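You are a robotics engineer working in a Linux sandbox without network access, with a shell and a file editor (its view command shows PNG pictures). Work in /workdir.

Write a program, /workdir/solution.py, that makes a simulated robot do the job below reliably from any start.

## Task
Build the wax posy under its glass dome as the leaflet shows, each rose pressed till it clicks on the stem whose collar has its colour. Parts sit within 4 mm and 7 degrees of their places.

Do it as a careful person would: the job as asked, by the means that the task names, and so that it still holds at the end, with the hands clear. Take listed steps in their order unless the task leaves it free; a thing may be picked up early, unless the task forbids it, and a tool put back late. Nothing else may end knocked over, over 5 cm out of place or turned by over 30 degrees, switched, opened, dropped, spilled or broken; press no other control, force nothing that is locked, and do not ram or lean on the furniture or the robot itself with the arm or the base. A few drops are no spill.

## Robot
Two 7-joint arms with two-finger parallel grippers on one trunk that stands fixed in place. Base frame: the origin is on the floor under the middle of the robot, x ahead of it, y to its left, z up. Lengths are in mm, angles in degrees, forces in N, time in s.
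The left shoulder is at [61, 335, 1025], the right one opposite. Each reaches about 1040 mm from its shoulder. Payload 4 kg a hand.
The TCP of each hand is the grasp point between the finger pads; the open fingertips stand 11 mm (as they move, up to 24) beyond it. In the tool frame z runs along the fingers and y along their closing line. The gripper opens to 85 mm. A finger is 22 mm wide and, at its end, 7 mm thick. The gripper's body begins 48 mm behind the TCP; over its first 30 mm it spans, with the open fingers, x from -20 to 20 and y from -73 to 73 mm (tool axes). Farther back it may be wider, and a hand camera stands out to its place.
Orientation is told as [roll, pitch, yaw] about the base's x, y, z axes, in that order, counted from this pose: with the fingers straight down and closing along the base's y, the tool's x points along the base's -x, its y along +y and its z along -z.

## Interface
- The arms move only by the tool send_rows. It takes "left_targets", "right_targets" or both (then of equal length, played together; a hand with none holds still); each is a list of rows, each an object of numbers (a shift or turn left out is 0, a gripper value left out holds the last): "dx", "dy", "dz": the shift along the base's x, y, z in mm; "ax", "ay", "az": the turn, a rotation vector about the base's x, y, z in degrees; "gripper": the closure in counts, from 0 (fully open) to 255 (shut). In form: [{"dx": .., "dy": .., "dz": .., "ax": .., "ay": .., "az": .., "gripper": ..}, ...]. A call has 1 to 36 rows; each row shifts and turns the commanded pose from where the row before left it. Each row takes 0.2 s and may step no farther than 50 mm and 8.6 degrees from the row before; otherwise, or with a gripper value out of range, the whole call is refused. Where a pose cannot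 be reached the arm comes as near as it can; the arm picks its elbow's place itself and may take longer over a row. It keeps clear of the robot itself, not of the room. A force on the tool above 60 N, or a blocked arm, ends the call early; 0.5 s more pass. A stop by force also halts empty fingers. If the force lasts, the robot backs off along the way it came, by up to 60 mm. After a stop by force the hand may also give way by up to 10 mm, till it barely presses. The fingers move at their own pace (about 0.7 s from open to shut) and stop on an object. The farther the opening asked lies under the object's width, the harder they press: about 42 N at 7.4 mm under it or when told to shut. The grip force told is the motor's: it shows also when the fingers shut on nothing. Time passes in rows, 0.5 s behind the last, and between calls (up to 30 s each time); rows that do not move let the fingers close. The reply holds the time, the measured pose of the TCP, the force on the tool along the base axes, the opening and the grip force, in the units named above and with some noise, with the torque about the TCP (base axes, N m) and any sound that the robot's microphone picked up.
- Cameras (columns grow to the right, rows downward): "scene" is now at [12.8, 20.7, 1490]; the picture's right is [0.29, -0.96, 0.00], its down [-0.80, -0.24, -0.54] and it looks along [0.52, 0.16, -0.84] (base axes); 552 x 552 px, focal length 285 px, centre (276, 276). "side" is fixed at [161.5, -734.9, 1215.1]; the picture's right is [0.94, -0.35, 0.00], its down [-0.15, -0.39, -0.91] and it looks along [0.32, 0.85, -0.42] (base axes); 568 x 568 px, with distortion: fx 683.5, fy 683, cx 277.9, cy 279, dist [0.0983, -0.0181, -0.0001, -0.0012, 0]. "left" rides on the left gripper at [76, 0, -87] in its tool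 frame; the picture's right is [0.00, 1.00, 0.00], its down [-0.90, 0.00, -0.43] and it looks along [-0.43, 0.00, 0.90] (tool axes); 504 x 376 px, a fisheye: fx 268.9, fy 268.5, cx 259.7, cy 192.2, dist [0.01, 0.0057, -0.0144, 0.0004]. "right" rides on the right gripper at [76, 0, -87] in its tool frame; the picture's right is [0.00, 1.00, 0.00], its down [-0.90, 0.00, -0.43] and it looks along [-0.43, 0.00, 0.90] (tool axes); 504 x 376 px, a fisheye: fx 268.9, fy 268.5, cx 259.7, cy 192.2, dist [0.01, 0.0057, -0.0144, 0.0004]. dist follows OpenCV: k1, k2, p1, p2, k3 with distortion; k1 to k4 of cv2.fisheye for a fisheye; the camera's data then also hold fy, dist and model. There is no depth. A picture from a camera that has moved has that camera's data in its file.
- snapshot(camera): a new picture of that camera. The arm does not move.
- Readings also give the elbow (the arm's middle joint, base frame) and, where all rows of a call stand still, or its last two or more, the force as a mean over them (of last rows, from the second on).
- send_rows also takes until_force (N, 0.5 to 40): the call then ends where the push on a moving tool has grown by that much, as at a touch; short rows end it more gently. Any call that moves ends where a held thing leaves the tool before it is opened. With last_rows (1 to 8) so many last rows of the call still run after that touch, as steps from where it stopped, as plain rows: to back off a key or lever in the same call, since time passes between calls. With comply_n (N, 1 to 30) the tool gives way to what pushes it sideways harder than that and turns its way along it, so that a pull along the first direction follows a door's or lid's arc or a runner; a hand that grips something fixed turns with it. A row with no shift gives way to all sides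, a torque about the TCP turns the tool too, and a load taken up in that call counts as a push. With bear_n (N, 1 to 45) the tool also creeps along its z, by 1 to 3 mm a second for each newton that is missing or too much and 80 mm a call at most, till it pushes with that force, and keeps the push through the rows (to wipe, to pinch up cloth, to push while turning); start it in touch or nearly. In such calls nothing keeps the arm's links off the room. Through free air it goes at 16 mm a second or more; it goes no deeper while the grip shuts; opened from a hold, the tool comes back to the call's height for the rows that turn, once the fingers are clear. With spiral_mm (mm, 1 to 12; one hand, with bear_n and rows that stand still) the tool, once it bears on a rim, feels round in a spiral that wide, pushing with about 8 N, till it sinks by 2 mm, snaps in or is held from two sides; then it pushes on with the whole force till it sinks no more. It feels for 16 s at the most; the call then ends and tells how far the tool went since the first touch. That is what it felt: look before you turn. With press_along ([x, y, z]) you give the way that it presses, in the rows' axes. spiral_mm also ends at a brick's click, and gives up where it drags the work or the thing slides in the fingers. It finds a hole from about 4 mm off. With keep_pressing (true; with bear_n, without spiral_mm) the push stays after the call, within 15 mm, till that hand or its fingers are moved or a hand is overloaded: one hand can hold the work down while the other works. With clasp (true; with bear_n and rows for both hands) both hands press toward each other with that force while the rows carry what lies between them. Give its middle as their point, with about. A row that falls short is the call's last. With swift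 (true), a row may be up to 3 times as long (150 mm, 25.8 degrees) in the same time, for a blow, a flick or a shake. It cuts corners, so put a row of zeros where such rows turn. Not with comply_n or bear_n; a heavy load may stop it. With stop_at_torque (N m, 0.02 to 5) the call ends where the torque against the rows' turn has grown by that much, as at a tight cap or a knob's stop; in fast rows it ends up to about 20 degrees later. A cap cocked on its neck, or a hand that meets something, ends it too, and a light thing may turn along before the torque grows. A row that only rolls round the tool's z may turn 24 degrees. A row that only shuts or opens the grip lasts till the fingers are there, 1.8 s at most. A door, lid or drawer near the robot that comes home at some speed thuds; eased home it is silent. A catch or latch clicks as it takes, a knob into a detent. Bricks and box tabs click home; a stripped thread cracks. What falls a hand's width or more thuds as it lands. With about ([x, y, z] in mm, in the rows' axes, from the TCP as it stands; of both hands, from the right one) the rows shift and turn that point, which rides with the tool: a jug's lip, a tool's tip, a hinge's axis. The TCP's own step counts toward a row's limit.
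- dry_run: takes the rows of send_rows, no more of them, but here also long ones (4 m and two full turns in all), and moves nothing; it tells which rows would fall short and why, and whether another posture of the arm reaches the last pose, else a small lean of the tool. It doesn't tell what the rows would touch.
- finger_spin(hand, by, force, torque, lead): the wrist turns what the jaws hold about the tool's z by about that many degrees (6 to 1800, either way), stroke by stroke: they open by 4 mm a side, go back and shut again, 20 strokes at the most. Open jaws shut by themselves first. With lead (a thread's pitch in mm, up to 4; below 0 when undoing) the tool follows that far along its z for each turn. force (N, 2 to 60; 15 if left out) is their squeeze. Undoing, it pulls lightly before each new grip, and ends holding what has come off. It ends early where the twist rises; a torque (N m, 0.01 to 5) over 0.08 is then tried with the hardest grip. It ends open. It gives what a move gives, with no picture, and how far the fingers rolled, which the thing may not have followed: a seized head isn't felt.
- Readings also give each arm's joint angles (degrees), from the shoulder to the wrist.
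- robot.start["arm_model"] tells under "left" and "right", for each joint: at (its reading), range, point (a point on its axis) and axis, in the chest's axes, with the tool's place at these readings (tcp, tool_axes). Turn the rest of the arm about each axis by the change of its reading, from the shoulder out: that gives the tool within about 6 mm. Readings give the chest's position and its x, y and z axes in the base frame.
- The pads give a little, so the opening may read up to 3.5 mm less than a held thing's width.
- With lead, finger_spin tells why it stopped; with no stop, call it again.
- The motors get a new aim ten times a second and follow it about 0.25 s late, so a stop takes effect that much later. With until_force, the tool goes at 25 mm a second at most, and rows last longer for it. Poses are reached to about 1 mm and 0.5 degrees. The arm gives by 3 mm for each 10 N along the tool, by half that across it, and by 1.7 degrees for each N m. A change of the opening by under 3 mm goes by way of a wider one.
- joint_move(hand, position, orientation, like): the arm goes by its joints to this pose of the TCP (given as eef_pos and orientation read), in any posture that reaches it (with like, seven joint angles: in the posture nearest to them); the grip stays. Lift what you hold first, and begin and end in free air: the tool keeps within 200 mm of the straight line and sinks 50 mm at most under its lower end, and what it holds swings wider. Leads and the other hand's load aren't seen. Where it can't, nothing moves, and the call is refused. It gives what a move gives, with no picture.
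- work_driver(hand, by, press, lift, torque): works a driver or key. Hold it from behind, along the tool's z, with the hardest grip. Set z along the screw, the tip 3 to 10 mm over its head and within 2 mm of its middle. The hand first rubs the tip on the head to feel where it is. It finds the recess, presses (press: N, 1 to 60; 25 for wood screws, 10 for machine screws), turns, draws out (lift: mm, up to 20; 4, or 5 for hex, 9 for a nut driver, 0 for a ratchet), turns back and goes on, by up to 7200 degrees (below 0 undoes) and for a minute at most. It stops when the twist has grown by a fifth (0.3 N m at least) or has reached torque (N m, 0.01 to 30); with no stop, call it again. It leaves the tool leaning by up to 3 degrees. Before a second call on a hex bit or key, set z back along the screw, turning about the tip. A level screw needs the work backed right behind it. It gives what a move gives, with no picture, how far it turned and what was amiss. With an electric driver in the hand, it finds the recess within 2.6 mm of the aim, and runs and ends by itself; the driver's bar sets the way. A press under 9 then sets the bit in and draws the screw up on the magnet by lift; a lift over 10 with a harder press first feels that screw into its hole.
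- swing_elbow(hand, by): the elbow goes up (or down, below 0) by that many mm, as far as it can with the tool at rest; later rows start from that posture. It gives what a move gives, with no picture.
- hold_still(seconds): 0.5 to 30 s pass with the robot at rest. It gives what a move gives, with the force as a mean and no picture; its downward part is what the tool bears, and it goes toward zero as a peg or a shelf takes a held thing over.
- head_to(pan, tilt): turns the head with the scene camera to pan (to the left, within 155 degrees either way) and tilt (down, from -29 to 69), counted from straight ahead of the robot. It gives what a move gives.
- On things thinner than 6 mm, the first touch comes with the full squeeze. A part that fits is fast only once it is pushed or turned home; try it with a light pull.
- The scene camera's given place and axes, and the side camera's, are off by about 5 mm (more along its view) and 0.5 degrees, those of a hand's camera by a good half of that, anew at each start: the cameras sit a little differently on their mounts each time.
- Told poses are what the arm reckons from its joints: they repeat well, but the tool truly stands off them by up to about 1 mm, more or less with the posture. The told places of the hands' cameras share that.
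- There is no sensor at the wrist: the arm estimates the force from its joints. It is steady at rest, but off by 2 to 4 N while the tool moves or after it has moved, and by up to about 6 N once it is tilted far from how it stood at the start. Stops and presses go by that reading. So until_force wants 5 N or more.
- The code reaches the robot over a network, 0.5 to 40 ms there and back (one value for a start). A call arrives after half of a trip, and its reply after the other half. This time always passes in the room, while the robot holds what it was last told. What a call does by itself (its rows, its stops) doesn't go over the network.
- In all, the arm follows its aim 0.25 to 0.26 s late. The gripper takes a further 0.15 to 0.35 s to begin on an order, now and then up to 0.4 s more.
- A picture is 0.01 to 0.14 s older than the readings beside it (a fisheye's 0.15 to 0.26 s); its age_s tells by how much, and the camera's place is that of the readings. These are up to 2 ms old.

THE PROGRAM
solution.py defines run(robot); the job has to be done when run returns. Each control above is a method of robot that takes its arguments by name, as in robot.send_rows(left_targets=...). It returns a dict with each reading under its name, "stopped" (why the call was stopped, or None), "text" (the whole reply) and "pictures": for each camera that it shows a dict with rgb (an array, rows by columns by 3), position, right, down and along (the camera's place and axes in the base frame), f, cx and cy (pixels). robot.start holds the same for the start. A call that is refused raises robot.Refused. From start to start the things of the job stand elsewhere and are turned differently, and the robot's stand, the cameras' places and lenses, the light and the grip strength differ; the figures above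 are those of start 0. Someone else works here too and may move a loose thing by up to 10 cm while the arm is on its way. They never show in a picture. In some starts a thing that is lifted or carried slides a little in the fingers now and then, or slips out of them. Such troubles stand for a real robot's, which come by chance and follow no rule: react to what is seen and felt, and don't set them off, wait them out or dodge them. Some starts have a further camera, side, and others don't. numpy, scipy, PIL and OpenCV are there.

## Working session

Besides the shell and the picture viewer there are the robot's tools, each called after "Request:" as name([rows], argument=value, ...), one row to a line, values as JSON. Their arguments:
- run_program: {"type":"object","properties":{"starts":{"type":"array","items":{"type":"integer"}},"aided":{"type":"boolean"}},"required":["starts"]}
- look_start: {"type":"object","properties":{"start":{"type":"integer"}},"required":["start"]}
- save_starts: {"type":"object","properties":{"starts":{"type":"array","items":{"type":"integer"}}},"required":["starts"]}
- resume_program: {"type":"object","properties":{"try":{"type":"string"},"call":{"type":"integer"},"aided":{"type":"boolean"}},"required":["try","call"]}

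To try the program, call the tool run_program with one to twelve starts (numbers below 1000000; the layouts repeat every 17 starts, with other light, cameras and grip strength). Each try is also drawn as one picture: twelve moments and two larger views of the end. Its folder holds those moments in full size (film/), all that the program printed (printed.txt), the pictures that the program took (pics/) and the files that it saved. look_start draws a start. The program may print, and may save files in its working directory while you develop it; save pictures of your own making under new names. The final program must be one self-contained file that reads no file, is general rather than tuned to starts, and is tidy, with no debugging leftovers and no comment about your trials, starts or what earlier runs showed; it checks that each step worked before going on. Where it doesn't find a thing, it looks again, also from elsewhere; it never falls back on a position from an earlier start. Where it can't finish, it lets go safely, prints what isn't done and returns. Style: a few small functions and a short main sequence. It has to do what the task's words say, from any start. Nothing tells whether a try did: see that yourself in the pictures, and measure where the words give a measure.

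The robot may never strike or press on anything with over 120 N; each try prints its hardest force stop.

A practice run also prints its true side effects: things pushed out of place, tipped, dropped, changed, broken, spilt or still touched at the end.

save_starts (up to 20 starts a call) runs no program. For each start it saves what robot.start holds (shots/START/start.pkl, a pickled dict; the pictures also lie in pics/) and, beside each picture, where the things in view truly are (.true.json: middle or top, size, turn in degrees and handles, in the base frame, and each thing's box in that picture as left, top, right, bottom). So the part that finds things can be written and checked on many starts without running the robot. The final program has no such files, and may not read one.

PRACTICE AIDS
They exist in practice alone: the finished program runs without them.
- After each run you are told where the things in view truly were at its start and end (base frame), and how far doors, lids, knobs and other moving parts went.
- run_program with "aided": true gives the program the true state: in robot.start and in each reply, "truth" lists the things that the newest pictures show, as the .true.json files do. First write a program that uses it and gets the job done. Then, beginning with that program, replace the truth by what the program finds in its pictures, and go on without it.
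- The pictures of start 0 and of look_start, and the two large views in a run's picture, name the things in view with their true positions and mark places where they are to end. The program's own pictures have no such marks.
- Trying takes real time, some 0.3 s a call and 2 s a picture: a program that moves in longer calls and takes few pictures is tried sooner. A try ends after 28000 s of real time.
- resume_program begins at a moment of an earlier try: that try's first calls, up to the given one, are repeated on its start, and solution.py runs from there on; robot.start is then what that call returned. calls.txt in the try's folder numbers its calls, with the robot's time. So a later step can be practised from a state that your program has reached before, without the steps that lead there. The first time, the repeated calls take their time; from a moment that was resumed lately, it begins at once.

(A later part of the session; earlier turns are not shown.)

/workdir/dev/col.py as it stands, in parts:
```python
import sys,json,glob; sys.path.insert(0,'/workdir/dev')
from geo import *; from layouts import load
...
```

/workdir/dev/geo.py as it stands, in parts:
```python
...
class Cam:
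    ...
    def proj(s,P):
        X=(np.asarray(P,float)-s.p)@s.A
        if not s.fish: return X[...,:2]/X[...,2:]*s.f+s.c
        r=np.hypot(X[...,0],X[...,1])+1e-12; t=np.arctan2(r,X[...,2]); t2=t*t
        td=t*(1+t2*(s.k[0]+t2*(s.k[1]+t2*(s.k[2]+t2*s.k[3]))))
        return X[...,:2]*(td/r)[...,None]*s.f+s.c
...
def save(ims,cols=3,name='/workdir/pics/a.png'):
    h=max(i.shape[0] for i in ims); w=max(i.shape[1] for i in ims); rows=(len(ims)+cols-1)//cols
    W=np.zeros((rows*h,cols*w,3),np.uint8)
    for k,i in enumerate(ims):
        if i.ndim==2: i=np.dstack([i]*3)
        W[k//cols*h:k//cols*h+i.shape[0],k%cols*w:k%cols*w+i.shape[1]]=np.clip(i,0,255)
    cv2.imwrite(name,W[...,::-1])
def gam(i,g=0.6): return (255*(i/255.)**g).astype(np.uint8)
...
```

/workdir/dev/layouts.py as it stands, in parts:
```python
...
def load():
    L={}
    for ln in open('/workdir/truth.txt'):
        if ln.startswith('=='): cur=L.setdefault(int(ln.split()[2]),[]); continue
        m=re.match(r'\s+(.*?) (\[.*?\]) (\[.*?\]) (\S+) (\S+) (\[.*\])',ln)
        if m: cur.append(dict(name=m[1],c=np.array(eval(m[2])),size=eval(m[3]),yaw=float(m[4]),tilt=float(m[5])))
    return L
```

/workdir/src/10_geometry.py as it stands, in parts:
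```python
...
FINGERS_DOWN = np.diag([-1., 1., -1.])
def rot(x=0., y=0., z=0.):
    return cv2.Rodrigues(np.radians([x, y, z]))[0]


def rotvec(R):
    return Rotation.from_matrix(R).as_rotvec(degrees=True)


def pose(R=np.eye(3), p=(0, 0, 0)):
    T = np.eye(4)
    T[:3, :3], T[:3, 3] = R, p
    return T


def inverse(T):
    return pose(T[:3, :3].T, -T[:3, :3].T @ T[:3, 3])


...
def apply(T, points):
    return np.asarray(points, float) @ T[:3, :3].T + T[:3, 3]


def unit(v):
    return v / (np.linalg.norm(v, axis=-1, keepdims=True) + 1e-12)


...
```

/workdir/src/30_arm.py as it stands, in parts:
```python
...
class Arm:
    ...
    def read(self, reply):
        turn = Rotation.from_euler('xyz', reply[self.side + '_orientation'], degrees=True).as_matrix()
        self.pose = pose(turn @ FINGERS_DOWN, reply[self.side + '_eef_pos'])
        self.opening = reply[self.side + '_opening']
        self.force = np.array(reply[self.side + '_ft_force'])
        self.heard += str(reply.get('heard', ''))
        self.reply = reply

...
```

View /workdir/pics/a.png

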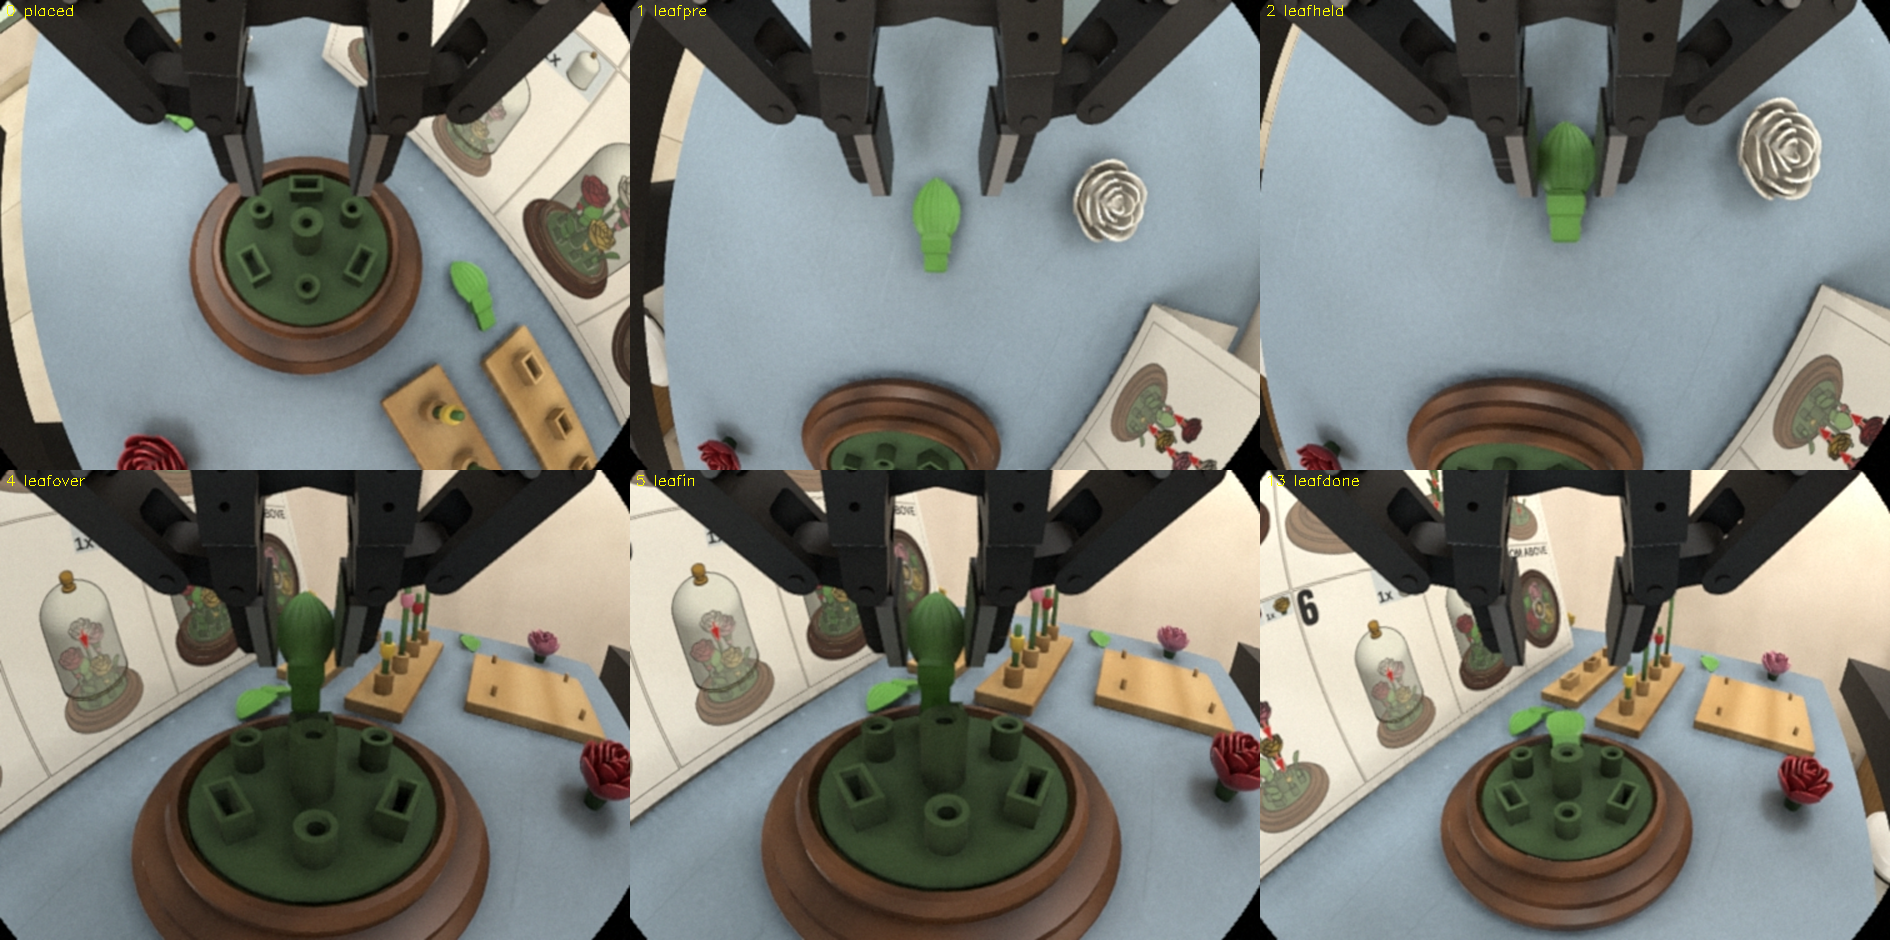

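```bash
cd /workdir; cat > /tmp/z.py <<'E'
import sys; sys.path.insert(0,'dev')
from geo import *
ims=[]
for r,ii in (('012_start9',(2,4,6)),('012_start12',(2,5,7))):
    L=pickle.load(open(f'runs/{r}/log.pkl','rb'))
    for i in ii:
        l=L[i]; c=Cam(l['pic']); T=l['pose']; w=l['opening']; tip=24.3-13.3*(w/85)**2.3
        W=lambda P:np.array(P)@T[:3,:3].T+T[:3,3]
        u,v=c.proj(W([0,w/2,tip-18])).round().astype(int)
        S=6; x0,y0=u-50,v-52
        im=cv2.resize(gam(c.rgb[y0:y0+104,x0:x0+104],0.7),None,fx=S,fy=S,interpolation=cv2.INTER_CUBIC)
        for x in (-11,11):
            for y in (w/2,w/2+7.5):
                for z in (tip,tip-37.5):
                    p=(c.proj(W([x,y,z]))-[x0,y0]+0.5)*S; cv2.circle(im,tuple(p.astype(int)),3,(255,0,0) if x>0 else (0,255,0),-1)
        im=np.ascontiguousarray(im[::-1,::-1]); cv2.putText(im,f'{w}',(5,20),0,0.6,(255,255,0)); ims.append(im)
save(ims,3)
E
python /tmp/z.py
```

```text
(no output)
```

View /workdir/pics/a.png

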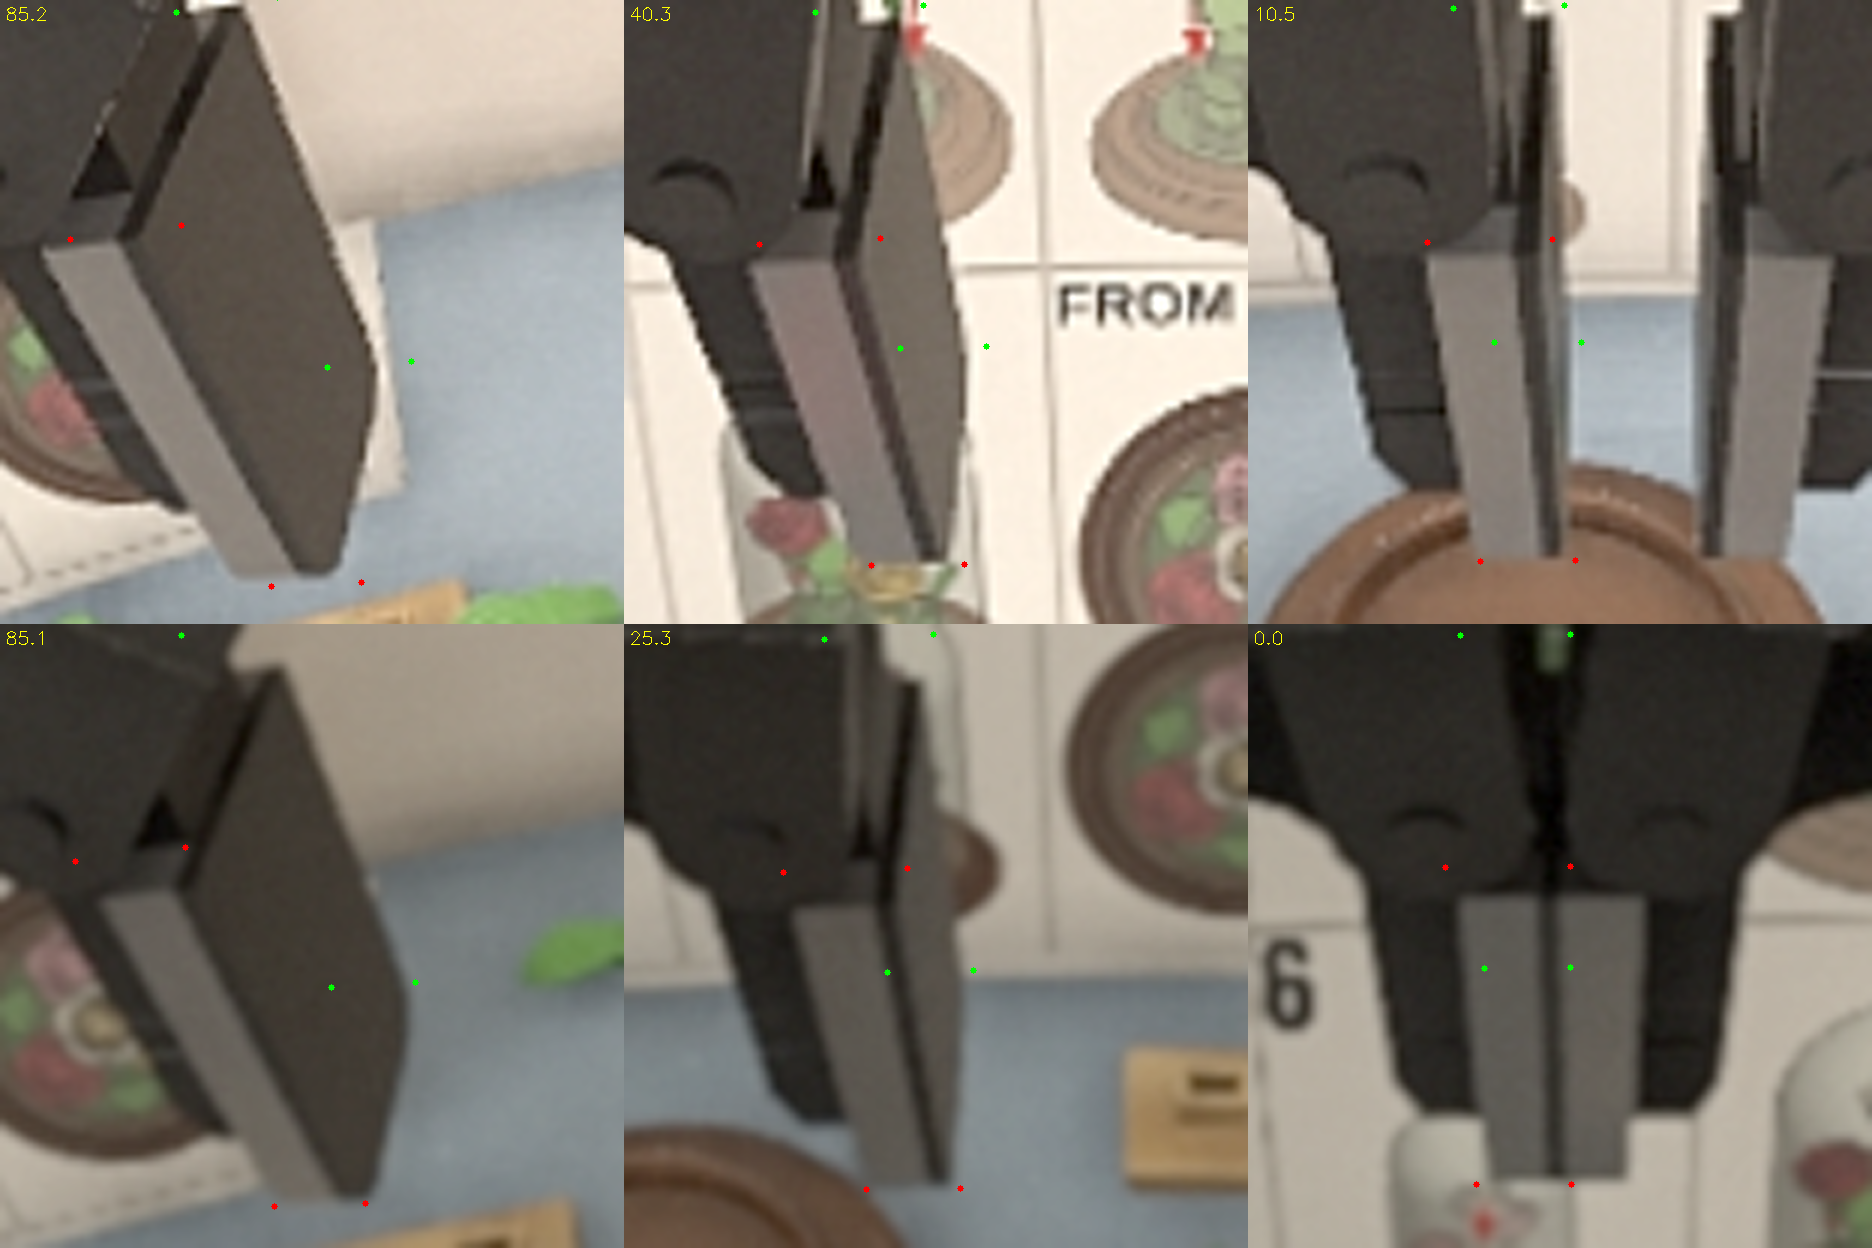

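```bash
cd /workdir; cat > src/20_vision.py <<'E'
# ---------------------------------------------------------------- pictures

# Lower and upper limits of hue, saturation and brightness, from log ratios to the table's colour.
COLOURS = {
    'table': ((-180, 0, -0.9), (180, 0.1, 0.5)),
    'white': ((-75, 0.11, -0.6), (-20, 0.36, 1)),
    'green': ((-150, 0.2, -2.4), (-88, 3, 1)),
    'leaf': ((-130, 0.52, -0.8), (-95, 3, 1)),
    'yellow': ((-87, 0.68, -1.6), (-61, 4, 1)),
    'wood': ((-64, 0.38, -0.6), (-46, 0.8, 1)),
    'walnut': ((-50, 0.26, -2.2), (-20, 1.2, -0.2)),
    'pink': ((-12, 0.3, -1.3), (25, 0.9, 1)),
    'red': ((-15, 0.85, -3), (15, 4, 0)),
}


def table_colour(rgb):
    """The table is the bluest bright surface in view."""
    bright = rgb[rgb[..., 1] > 60]
    blueness = bright[:, 2] / (bright[:, 0] + 1)
    return np.median(bright[blueness > np.percentile(blueness, 90)], axis=0)


class View:
    """A picture of a hand's camera, with the hand's pose and a mask for each colour."""

    def __init__(self, arm, picture):
        self.arm, self.hand, self.opening = arm, arm.pose, arm.opening
        axes = Rotation.from_matrix(np.c_[picture['right'], picture['down'], picture['along']]).as_matrix()
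        self.told = inverse(self.hand) @ pose(axes, picture['position'])
        self.focal = np.array([picture['f'], picture['fy']])
        self.centre = np.array([picture['cx'], picture['cy']])
        self.bend = np.r_[picture['dist'][::-1], 1]
        self.rgb = picture['rgb'].astype(np.float32)
        smooth = cv2.GaussianBlur(self.rgb, (0, 0), 0.8) + 4
        if arm.table_colour is None:
            arm.table_colour = table_colour(smooth)
        log = np.log(smooth / arm.table_colour).astype(np.float32)
        red, blue = log[..., 0] - log[..., 1], log[..., 2] - log[..., 1]
        tones = np.dstack([np.degrees(np.arctan2(blue, red)), np.hypot(red, blue), log[..., 1]])
        self.masks = {name: cv2.inRange(tones, *np.float64(limits)) // 255 for name, limits in COLOURS.items()}

    @property
    def eye(self):
        return self.hand @ self.arm.mount @ self.told

    def pixels(self, points):
        local = apply(inverse(self.eye), points)
        side = np.linalg.norm(local[..., :2], axis=-1, keepdims=True) + 1e-9
        off = np.arctan2(side, local[..., 2:])
        return self.centre + self.focal * local[..., :2] / side * off * np.polyval(self.bend, np.minimum(off, 1.3) ** 2)

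    def rays(self, pixels):
        flat = (np.asarray(pixels, float) - self.centre) / self.focal
        off = bent = np.linalg.norm(flat, axis=-1, keepdims=True) + 1e-9
        for _ in range(4):
            off = bent / np.polyval(self.bend, off ** 2)
        return np.concatenate([flat / bent * np.sin(off), np.cos(off)], -1) @ self.eye[:3, :3].T

    def at_height(self, pixels, z):
        rays = self.rays(pixels)
        return self.eye[:3, 3] + rays * (z - self.eye[2, 3]) / np.minimum(rays[..., 2:], -1e-3)

    def sees(self, points):
        """Which points lie in the picture and not behind the gripper."""
        pixels = self.pixels(points)
        free = (pixels > 4).all(-1) & (pixels < np.array(self.rgb.shape[1::-1]) - 5).all(-1)
        free &= np.linalg.norm((pixels - self.centre) / self.focal, axis=-1) < 1
        start = (self.arm.mount @ self.told)[:3, 3]
        way = apply(inverse(self.hand), points) - start + 1e-9
        for low, high in finger_boxes(self.opening):
            a, b = (low - start) / way, (high - start) / way
            enters = np.minimum(a, b).max(-1)
            free &= (enters > np.maximum(a, b).min(-1)) | (enters > 0.985)
        return free

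    def sample(self, image, pixels):
        flat = pixels.reshape(-1, pixels.shape[-2], 2).astype(np.float32)
        values = cv2.remap(np.float32(image), flat, None, cv2.INTER_LINEAR, borderMode=cv2.BORDER_REPLICATE)
        return values.reshape(pixels.shape[:-1] + image.shape[2:])


# ---------------------------------------------------------------- fitting shapes to pictures

def outline(view, shape, T):
    """Points on the outline of a shape, a list of (colour, corners) of convex pieces, with their normals."""
    hulls = []
    for colour, corners in shape:
        pixels = view.pixels(apply(T, corners))
        order = cv2.convexHull(pixels.astype(np.float32), returnPoints=False)[:, 0]
        order = np.r_[order, order[0]]
        sides = np.diff(pixels[order], axis=0)
        hulls.append((corners[order], pixels[order], sides, unit(sides[:, ::-1] * [1, -1])))
    for i, (corners, pixels, sides, normals) in enumerate(hulls):
        ends = np.r_[0, np.cumsum(np.linalg.norm(sides, axis=1))]
        steps = np.arange(0.7, ends[-1], max(1.5, ends[-1] / 160))
        points = np.stack([np.interp(steps, ends, corners[:, k]) for k in range(3)], -1)
        normals = normals[np.searchsorted(ends, steps) - 1]
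        world = apply(T, points)
        outside, keep = view.pixels(world) + 1.2 * normals, view.sees(world)
        for j, (_, others, _, faces) in enumerate(hulls):
            if j != i and shape[j][0] == shape[i][0]:
                keep &= (outside @ faces.T - (others[:-1] * faces).sum(1)).max(1) > 0
        if keep.any():
            yield shape[i][0], points[keep], normals[keep]


def find_edges(view, colour, pixels, normals, reach):
    """How far out along each normal the picture shows the edge, and how clearly."""
    steps = np.arange(-reach - 3, reach + 3.1, 0.5)
    lines = pixels[:, None] + steps[:, None] * normals[:, None]
    profile = view.sample(view.rgb, lines)
    change = (profile[:, 2:] + profile[:, 1:-1] - profile[:, :-2] - np.roll(profile, 1, 1)[:, :-2])[:, 1:]
    change, steps = change[:, 2:-2], steps[4:-3] - 0.25
    if colour in COLOURS:
        inside = view.sample(view.masks[colour], lines)
        slope = np.linalg.norm(change, axis=2)
        gate = (inside[:, :-7] + inside[:, 1:-6]) * (2 - inside[:, 6:-1] - inside[:, 7:]) / 4
    else:
        slope = np.maximum(0, change.mean(2) * (1.7 if colour == 'dark' else -1.7))
        gate = 1
    strength = gate * slope / (slope + 25)
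    peaks = (slope >= np.roll(slope, 1, 1)) & (slope > np.roll(slope, -1, 1))
    score = strength * peaks * np.exp(-0.5 * (steps / reach) ** 2)
    rows, best = np.arange(len(pixels)), score[:, 1:-1].argmax(1) + 1
    before, top, after = (slope[rows, best + k] for k in (-1, 0, 1))
    offset = steps[best] + 0.25 * np.clip((after - before) / (2 * top - before - after + 1e-6), -1, 1)
    return offset, np.where(score[rows, best] > 0.12, strength[rows, best], 0)


def nudged(T, change):
    return T @ pose(rot(*change[3:]), change[:3])


def fit(shape, guess, views, spread, reach=8, in_hand=False):
    """The pose near the guess at which a shape's outline lies on the edges in the pictures.

    The spread tells how far the guess may be off along and about its own axes. With in_hand, poses count from the
    tool. Returns the pose and the share of the outline that was found.
    """
    change, spread = np.zeros(6), np.asarray(spread, float) + 1e-4
    for reach in (reach, reach, (reach + 2) / 2, 3, 2, 2):
        T, slopes, offsets, weights = nudged(guess, change), [np.zeros((0, 6))], [[]], [[]]
        for view in views:
            frame = view.hand if in_hand else np.eye(4)
            for colour, points, normals in outline(view, shape(view) if callable(shape) else shape, frame @ T):
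                pixels = view.pixels(apply(frame @ T, points))
                offset, weight = find_edges(view, colour, pixels, normals, round(reach))
                shifted = view.pixels([apply(frame @ nudged(guess, change + d), points) for d in 0.01 * np.eye(6)])
                slopes.append(100 * ((shifted - pixels) * normals).sum(-1).T)
                offsets.append(offset)
                weights.append(weight)
        slopes, offsets, weights = map(np.concatenate, (slopes, offsets, weights))
        step = np.zeros(6)
        for tolerance in np.geomspace(reach, max(0.5, reach / 5), 6):
            trust = weights / (1 + ((offsets - slopes @ step) / tolerance) ** 2) ** 2
            step = np.linalg.solve(slopes.T * trust @ slopes + np.diag(spread ** -2),
                                   slopes.T @ (trust * offsets) - change / spread ** 2)
        change += step
    found = (weights > 0) & (abs(offsets - slopes @ step) < 1)
    return nudged(guess, change), found.sum() / max(len(found), 20)


E
cat > src/15_shapes.py <<'E'
# ---------------------------------------------------------------- shapes

def box(x, y, z):
    return np.array([(a, b, c) for a in x for b in y for c in z], float)


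def ring(radius, z, centre=(0, 0, 0), count=48):
    turns = np.linspace(0, 2 * np.pi, count, endpoint=False)
    return np.c_[radius * np.cos(turns), radius * np.sin(turns), np.full(count, z)] + centre


def lathe(*profile, count=48):
    return np.vstack([ring(radius, z, count=count) for radius, z in profile])


def fingertip(opening):
    return 24.3 - 13.3 * (opening / 85) ** 2.3


def finger_boxes(opening):
    """Lower and upper corners, in the tool's frame, of boxes that hold the fingers and their links."""
    y, z = opening / 2, fingertip(opening)
    one = np.array([[(-11, y, z - 38), (11, y + 7.5, z)], [(-8, y + 7, z - 38), (8, y + 14, z - 6)],
                    [(-19.5, y + 2, z - 66), (19.5, y + 32, z - 33)],
                    [(-19.5, min(y, 12), -100), (19.5, 60 + 0.15 * opening, z - 50)]])
    return np.vstack([one, np.sort(one * [1, -1, 1], axis=1), [[(-20, -38, -100), (20, 38, -46)]]])


PAD = [11, 1.2, 7.5, 37.5, 5, 0, 11, 0]


def pads(view):
    """The dark rubber and the light edge of both finger pads."""
    y, z = view.opening / 2, fingertip(view.opening)
    half, rubber, thick, long, r, dy, far, dz = PAD
    bow = np.radians(np.arange(0, 91, 15))
    edge = np.c_[half - r + r * np.cos(bow), 0 * bow, z + dz - r + r * np.sin(bow)]
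    edge = np.vstack([edge, [half, 0, z - long]])
    face = np.vstack([edge, edge * [-1, 1, 1] + [half - far, 0, 0]])
    one = [('dark', np.vstack([face + [0, y + dy, 0], face + [0, y + rubber, 0]])),
           ('light', np.vstack([edge + [0, y + rubber, 0], edge + [0, y + thick, 0]]))]
    return one + [(colour, corners * [1, -1, 1]) for colour, corners in one]


E
cat > dev/h.py <<'E'
"offline harness: loads src/*.py (without the main part) and logged pictures"
import glob,pickle,sys,time,types,os
os.chdir('/workdir'); sys.path.insert(0,'/workdir/dev')
_src=''.join(open(f).read() for f in sorted(glob.glob('/workdir/src/*.py')))
open('/tmp/all.py','w').write(_src)
exec(compile(_src,'/tmp/all.py','exec'))
from geo import save,gam,scatter
np.set_printoptions(suppress=True,linewidth=200,precision=2)
class FakeArm:
    def __init__(s,side): s.side=side; s.mount=np.eye(4); s.table_colour=None; s.sign=1 if side=='left' else -1; s.shoulder=np.array([61.,335*s.sign,1025]); s.held=None
def load(run,tags=None,arms=None):
    L=pickle.load(open(f'/workdir/runs/{run}/log.pkl','rb')); arms=arms or {s:FakeArm(s) for s in ('left','right')}; V=[]
    for i,l in enumerate(L):
        if 'pic' not in l: continue
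        A=arms[l['cam']]
        if 'read' in l:
            r=l['read']; s=l['cam']; A.pose=pose(Rotation.from_euler('xyz',r[s+'_orientation'],degrees=True).as_matrix()@FINGERS_DOWN,r[s+'_eef_pos']); A.opening=r[s+'_opening']
        else: A.pose=l['pose']; A.opening=l['opening']
        if tags and l['tag'] not in tags and A.table_colour is not None: continue
        v=View(A,l['pic']); v.tag=l['tag']; v.truth=l.get('truth') or []; v.i=i; v.run=run; v.log=l
        if not tags or l['tag'] in tags: V.append(v)
    return V
SURVEYS=[f'011_start{i}' for i in range(9)]+[f'012_start{i}' for i in (9,10,11,12,13,14,15,16,20,27)]
def truths(V):
    "all things seen in any of the views"
    out=[]
    for v in V:
        for t in v.truth:
            if not any(t['name']==o['name'] and np.linalg.norm(np.subtract(t['centre'],o['centre']))<8 for o in out): out.append(t)
    return out
def draw(view,items,half=60,S=5,centre=None,g=0.7,edges=True):
    "items: (shape, world pose); zoomed crop with outline points (red) and found edges (cyan)"
    if centre is None:
        sh,T=items[0]; sh=sh(view) if callable(sh) else sh; centre=apply(T,np.vstack([c for _,c in sh])).mean(0)
    u,v=view.pixels(centre).round().astype(int); x0,y0=u-half,v-half
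    im=cv2.warpAffine(gam(view.rgb,g),np.array([[S,0,-x0*S+(S-1)/2],[0,S,-y0*S+(S-1)/2]],float),(int(2*half*S),int(2*half*S)),flags=cv2.INTER_CUBIC)
    for sh,T in items:
        for colour,pts,nrm in outline(view,sh(view) if callable(sh) else sh,T):
            px=view.pixels(apply(T,pts)); off,w=find_edges(view,colour,px,nrm,3)
            for p,n,o,k in zip(px,nrm,off,w):
                q=(p-[x0,y0])*S+(S-1)/2; cv2.circle(im,tuple((q*16).astype(int)),16,(255,0,0),-1,cv2.LINE_AA,4)
                if k>0 and edges: q=q+o*n*S; cv2.circle(im,tuple((q*16).astype(int)),14,(0,255,255),-1,cv2.LINE_AA,4)
    return np.ascontiguousarray(im[::-1,::-1])
def text(im,t): cv2.putText(im,str(t),(5,16),0,0.5,(255,255,0)); return im
PAINT=dict(table=(40,60,160),white=(255,255,255),green=(0,110,0),leaf=(80,255,80),yellow=(255,255,0),wood=(230,170,110),walnut=(120,60,20),pink=(255,120,200),red=(255,0,0))
def paint(v):
    im=np.zeros(v.rgb.shape,np.uint8)
    for k,c in PAINT.items(): im[v.masks[k]>0]=c
    return np.ascontiguousarray(im[::-1,::-1])
def six(T): return np.r_[T[:3,3],rotvec(T[:3,:3])]
E
cat > /tmp/a.py <<'E'
exec(open('/workdir/dev/h.py').read())
ims=[]
for r,ii in (('012_start12',(3,9)),('008_start52',(4,)),('010_start52',(11,25,37))):
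    V=load(r)
    for i in ii: ims+=[V[i].rgb[::-1,::-1],paint(V[i])]
save(ims,4)
E
python /tmp/a.py
```

```text
(no output)
```

View /workdir/pics/a.png

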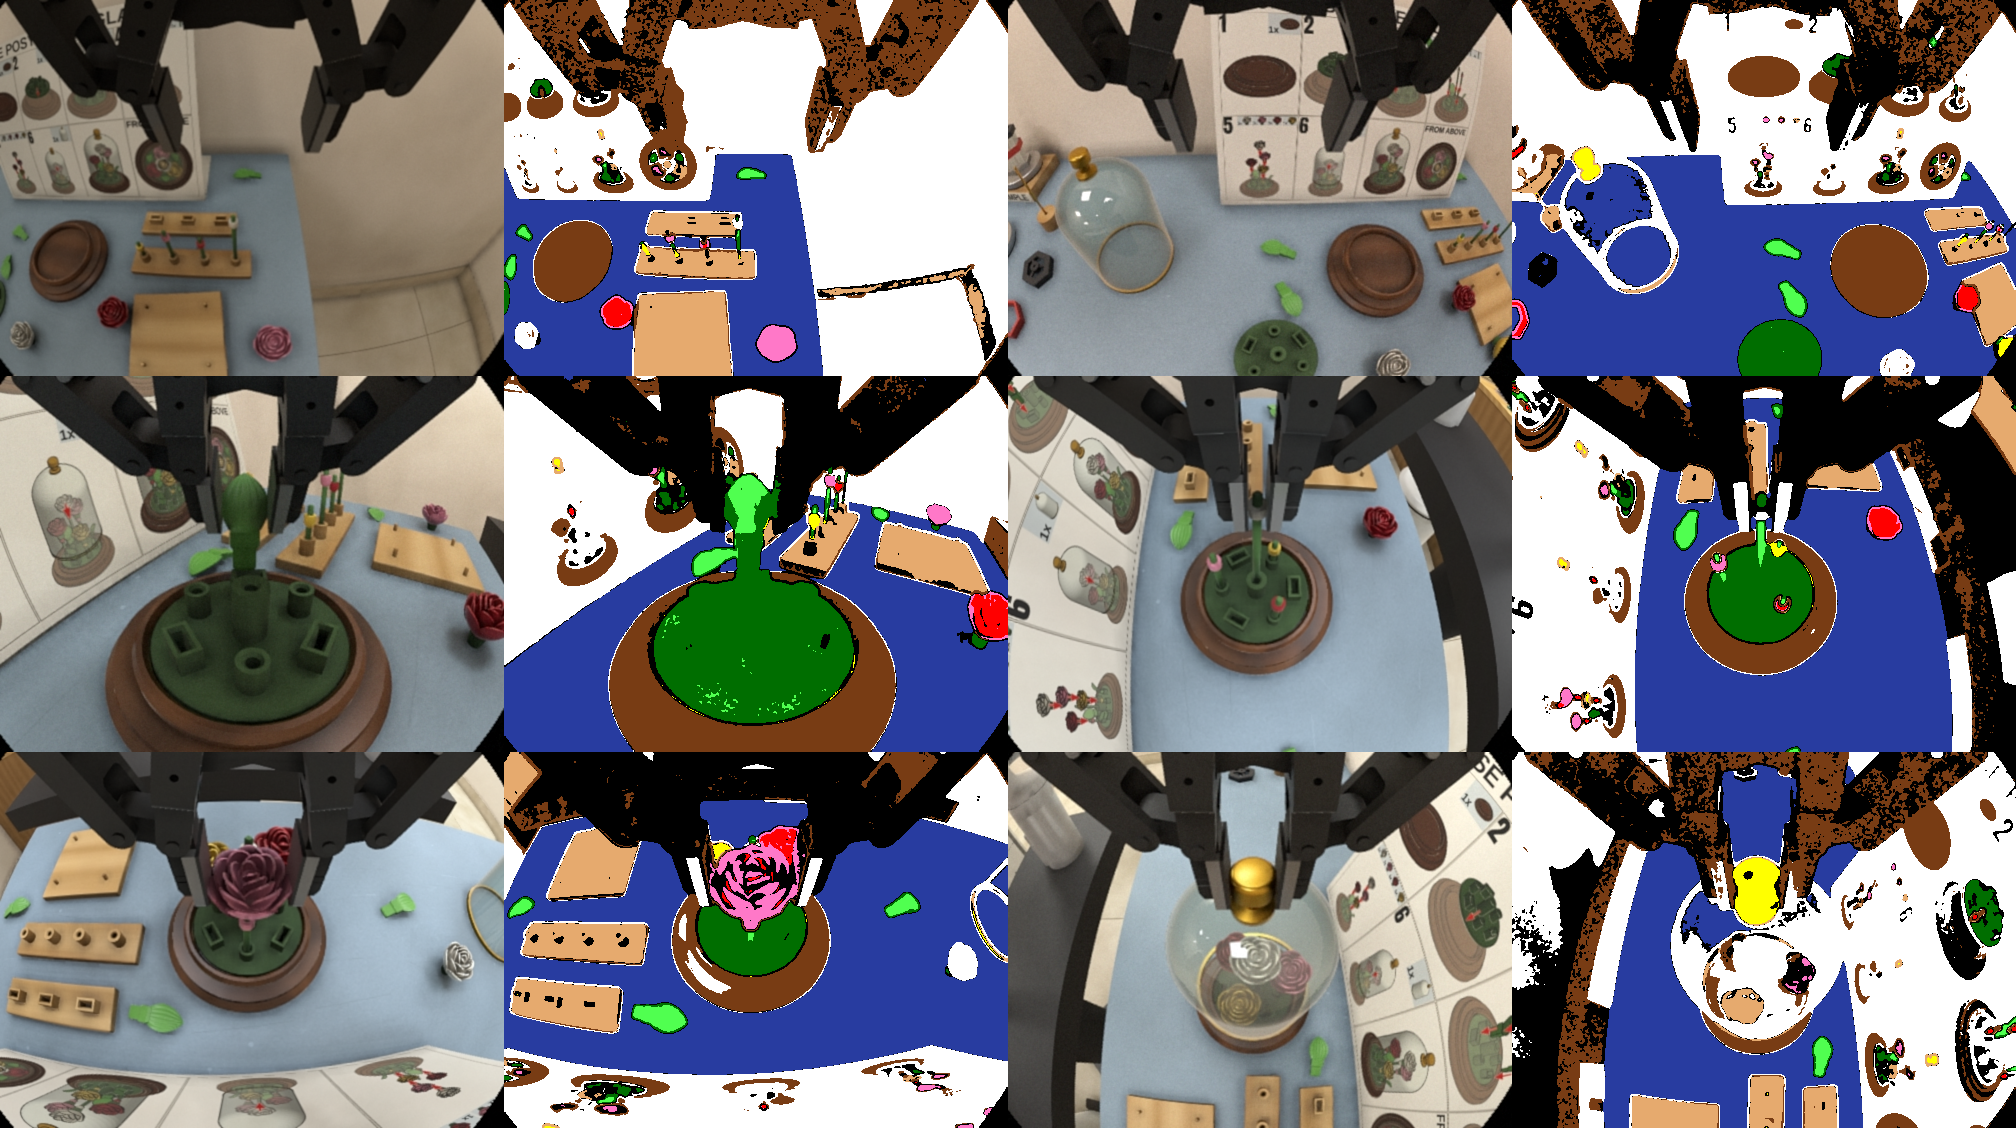

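```bash
cd /workdir; sed -i "s/'pink': ((-12, 0.3, -1.3), (25, 0.9, 1))/'pink': ((-14, 0.3, -2), (25, 0.9, 1))/" src/20_vision.py; cat > /tmp/a.py <<'E'
exec(open('/workdir/dev/h.py').read())
ims=[]; X=[]
for r in SURVEYS:
    V=load(r)
    for s in ('left','right'):
        W=[v for v in V if v.arm.side==s]; t=time.time()
        T,q=fit(pads,np.eye(4),W,[2,2,2,.5,.5,.5],reach=8,in_hand=True)
        one=[six(fit(pads,np.eye(4),[w],[2,2,2,.5,.5,.5],reach=8,in_hand=True)[0]) for w in W]
        print(r,s,six(T),round(q,2),'single sd',np.std(one,0)); X.append(six(T))
        if r in ('012_start9','012_start12') and s=='right': ims+=[draw(w,[(pads,w.hand@T)],half=50,S=6,centre=apply(w.hand,[0,w.opening/2,0])) for w in W[1:6:2]]
print(np.mean(X,0),np.std(X,0))
save(ims,3)
E
time python /tmp/a.py
```

```text
011_start0 left [-1.09 -0.99 -2.47  0.04 -0.09  0.32] 0.77 single sd [0.45 0.08 0.35 0.04 0.01 0.03]
011_start0 right [ 1.06 -0.2  -2.35 -0.18  0.46  0.16] 0.7 single sd [0.74 0.08 0.97 0.08 0.07 0.1 ]
011_start1 left [ 0.48 -1.03  1.06  0.36 -0.12 -0.25] 0.58 single sd [0.7  0.17 0.53 0.05 0.04 0.04]
011_start1 right [ 0.23 -0.94  0.15  0.22 -0.1  -0.11] 0.54 single sd [0.61 0.23 0.35 0.07 0.1  0.11]
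011_start2 left [-1.78 -0.65  1.    0.47 -0.26 -0.03] 0.8 single sd [0.57 0.24 0.58 0.1  0.01 0.06]
011_start2 right [ 3.17 -0.06 -0.27  0.29  0.08 -0.14] 0.61 single sd [1.33 0.16 0.54 0.07 0.07 0.05]
011_start3 left [-0.35  1.71  2.41 -0.25 -0.22  0.15] 0.64 single sd [0.81 0.24 0.89 0.1  0.04 0.11]
011_start3 right [ 2.61 -1.3   0.67  0.41 -0.04  0.16] 0.56 single sd [1.27 0.23 0.84 0.08 0.08 0.12]
011_start4 left [ 3.96  0.13  1.56  0.07  0.06 -0.05] 0.63 single sd [0.37 0.11 0.51 0.03 0.11 0.02]
011_start4 right [ 4.33 -0.41 -1.02 -0.14  0.18 -0.09] 0.58 single sd [1.92 0.15 0.68 0.09 0.07 0.13]
011_start5 left [ 1.5   0.85  2.18  0.17 -0.06  0.09] 0.62 single sd [0.58 0.13 0.68 0.07 0.07 0.08]
011_start5 right [-0.3  -2.43  1.7   0.03  0.26  0.96] 0.64 single sd [0.61 0.18 0.78 0.1  0.06 0.17]
011_start6 left [ 1.14 -1.83  1.39  0.4  -0.    0.93] 0.61 single sd [0.51 0.12 0.45 0.06 0.03 0.09]
011_start6 right [-0.14  0.4   4.21 -0.01 -0.12  0.25] 0.65 single sd [0.66 0.14 1.56 0.06 0.07 0.17]
011_start7 left [-2.62 -1.86  4.91  0.25 -0.31  0.61] 0.72 single sd [0.87 0.15 0.8  0.12 0.03 0.1 ]
011_start7 right [ 3.25 -2.65  0.37  0.53  0.12  0.65] 0.48 single sd [1.21 0.56 1.01 0.11 0.14 0.15]
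011_start8 left [ 3.72 -3.07 -1.6   0.36  0.09  0.51] 0.49 single sd [2.43 1.05 2.83 0.19 0.07 0.1 ]
011_start8 right [-1.75 -2.79  1.26  0.3  -0.18  0.45] 0.72 single sd [1.28 0.27 1.51 0.22 0.04 0.1 ]
012_start9 left [ 3.64  1.32 -2.85 -0.21  0.1  -0.05] 0.57 single sd [0.4  0.2  0.4  0.03 0.04 0.06]
012_start9 right [ 3.69  0.77 -2.42 -0.36 -0.01 -0.45] 0.58 single sd [1.55 0.19 1.   0.1  0.04 0.14]
012_start10 left [ 1.   -2.51 -1.53 -0.16  0.02 -0.03] 0.58 single sd [0.47 0.09 0.21 0.09 0.03 0.03]
012_start10 right [-0.51 -0.82 -2.11  0.28  0.17  0.04] 0.66 single sd [0.66 0.24 0.66 0.08 0.09 0.09]
012_start11 left [ 2.76 -2.49 -2.78  0.5   0.2   0.14] 0.53 single sd [0.55 0.16 0.5  0.03 0.05 0.07]
012_start11 right [ 1.08  0.07 -6.04  0.33  0.06  0.01] 0.67 single sd [0.91 0.13 1.92 0.06 0.07 0.04]
012_start12 left [ 3.24 -3.18 -4.8   0.25  0.21  0.03] 0.58 single sd [3.14 1.45 3.08 0.1  0.06 0.12]
012_start12 right [ 0.15  1.01  3.3   0.34 -0.04  0.21] 0.59 single sd [0.74 0.27 1.57 0.07 0.05 0.1 ]
012_start13 left [ 1.27  0.24 -0.27  0.17 -0.12 -0.19] 0.66 single sd [0.74 0.15 0.49 0.03 0.05 0.05]
012_start13 right [ 1.84 -2.74  1.74  0.56  0.15  0.11] 0.52 single sd [0.66 0.51 0.85 0.14 0.07 0.05]
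012_start14 left [ 1.76 -0.42 -3.1   0.11 -0.08 -0.07] 0.66 single sd [0.63 0.09 0.44 0.04 0.02 0.09]
012_start14 right [ 3.81 -0.76  2.55 -0.01  0.23 -0.09] 0.52 single sd [1.79 0.16 1.12 0.07 0.1  0.05]
012_start15 left [ 1.27 -0.77 -2.89  0.16 -0.35 -0.08] 0.63 single sd [0.42 0.1  0.48 0.02 0.1  0.09]
012_start15 right [ 1.73  0.08 -0.61  0.11 -0.02  0.17] 0.63 single sd [1.31 0.18 0.54 0.07 0.11 0.13]
012_start16 left [-2.49 -1.19  0.94  0.45 -0.14 -0.18] 0.69 single sd [0.48 0.35 0.57 0.08 0.06 0.13]
012_start16 right [ 0.23 -3.59  2.23 -0.2  -0.29  1.17] 0.35 single sd [1.93 2.84 2.81 0.22 0.04 0.13]
012_start20 left [-0.79 -0.12 -3.93 -0.1   0.14 -0.13] 0.81 single sd [0.65 0.1  0.63 0.06 0.07 0.04]
012_start20 right [ 2.47 -0.45 -3.03 -0.05  0.08 -0.11] 0.56 single sd [1.55 0.21 1.83 0.11 0.1  0.11]
012_start27 left [ 0.82  4.38 -0.69  0.17 -0.08 -0.35] 0.58 single sd [2.78 2.37 3.64 0.19 0.08 0.11]
012_start27 right [-3.86 -0.24  2.18  0.2   0.09 -0.02] 0.94 single sd [1.43 0.32 1.37 0.08 0.03 0.1 ]
[ 1.07 -0.75 -0.24  0.15  0.    0.12] [2.02 1.57 2.51 0.24 0.17 0.35]
real	0m11.940s
user	0m11.708s
sys	0m0.165s
```

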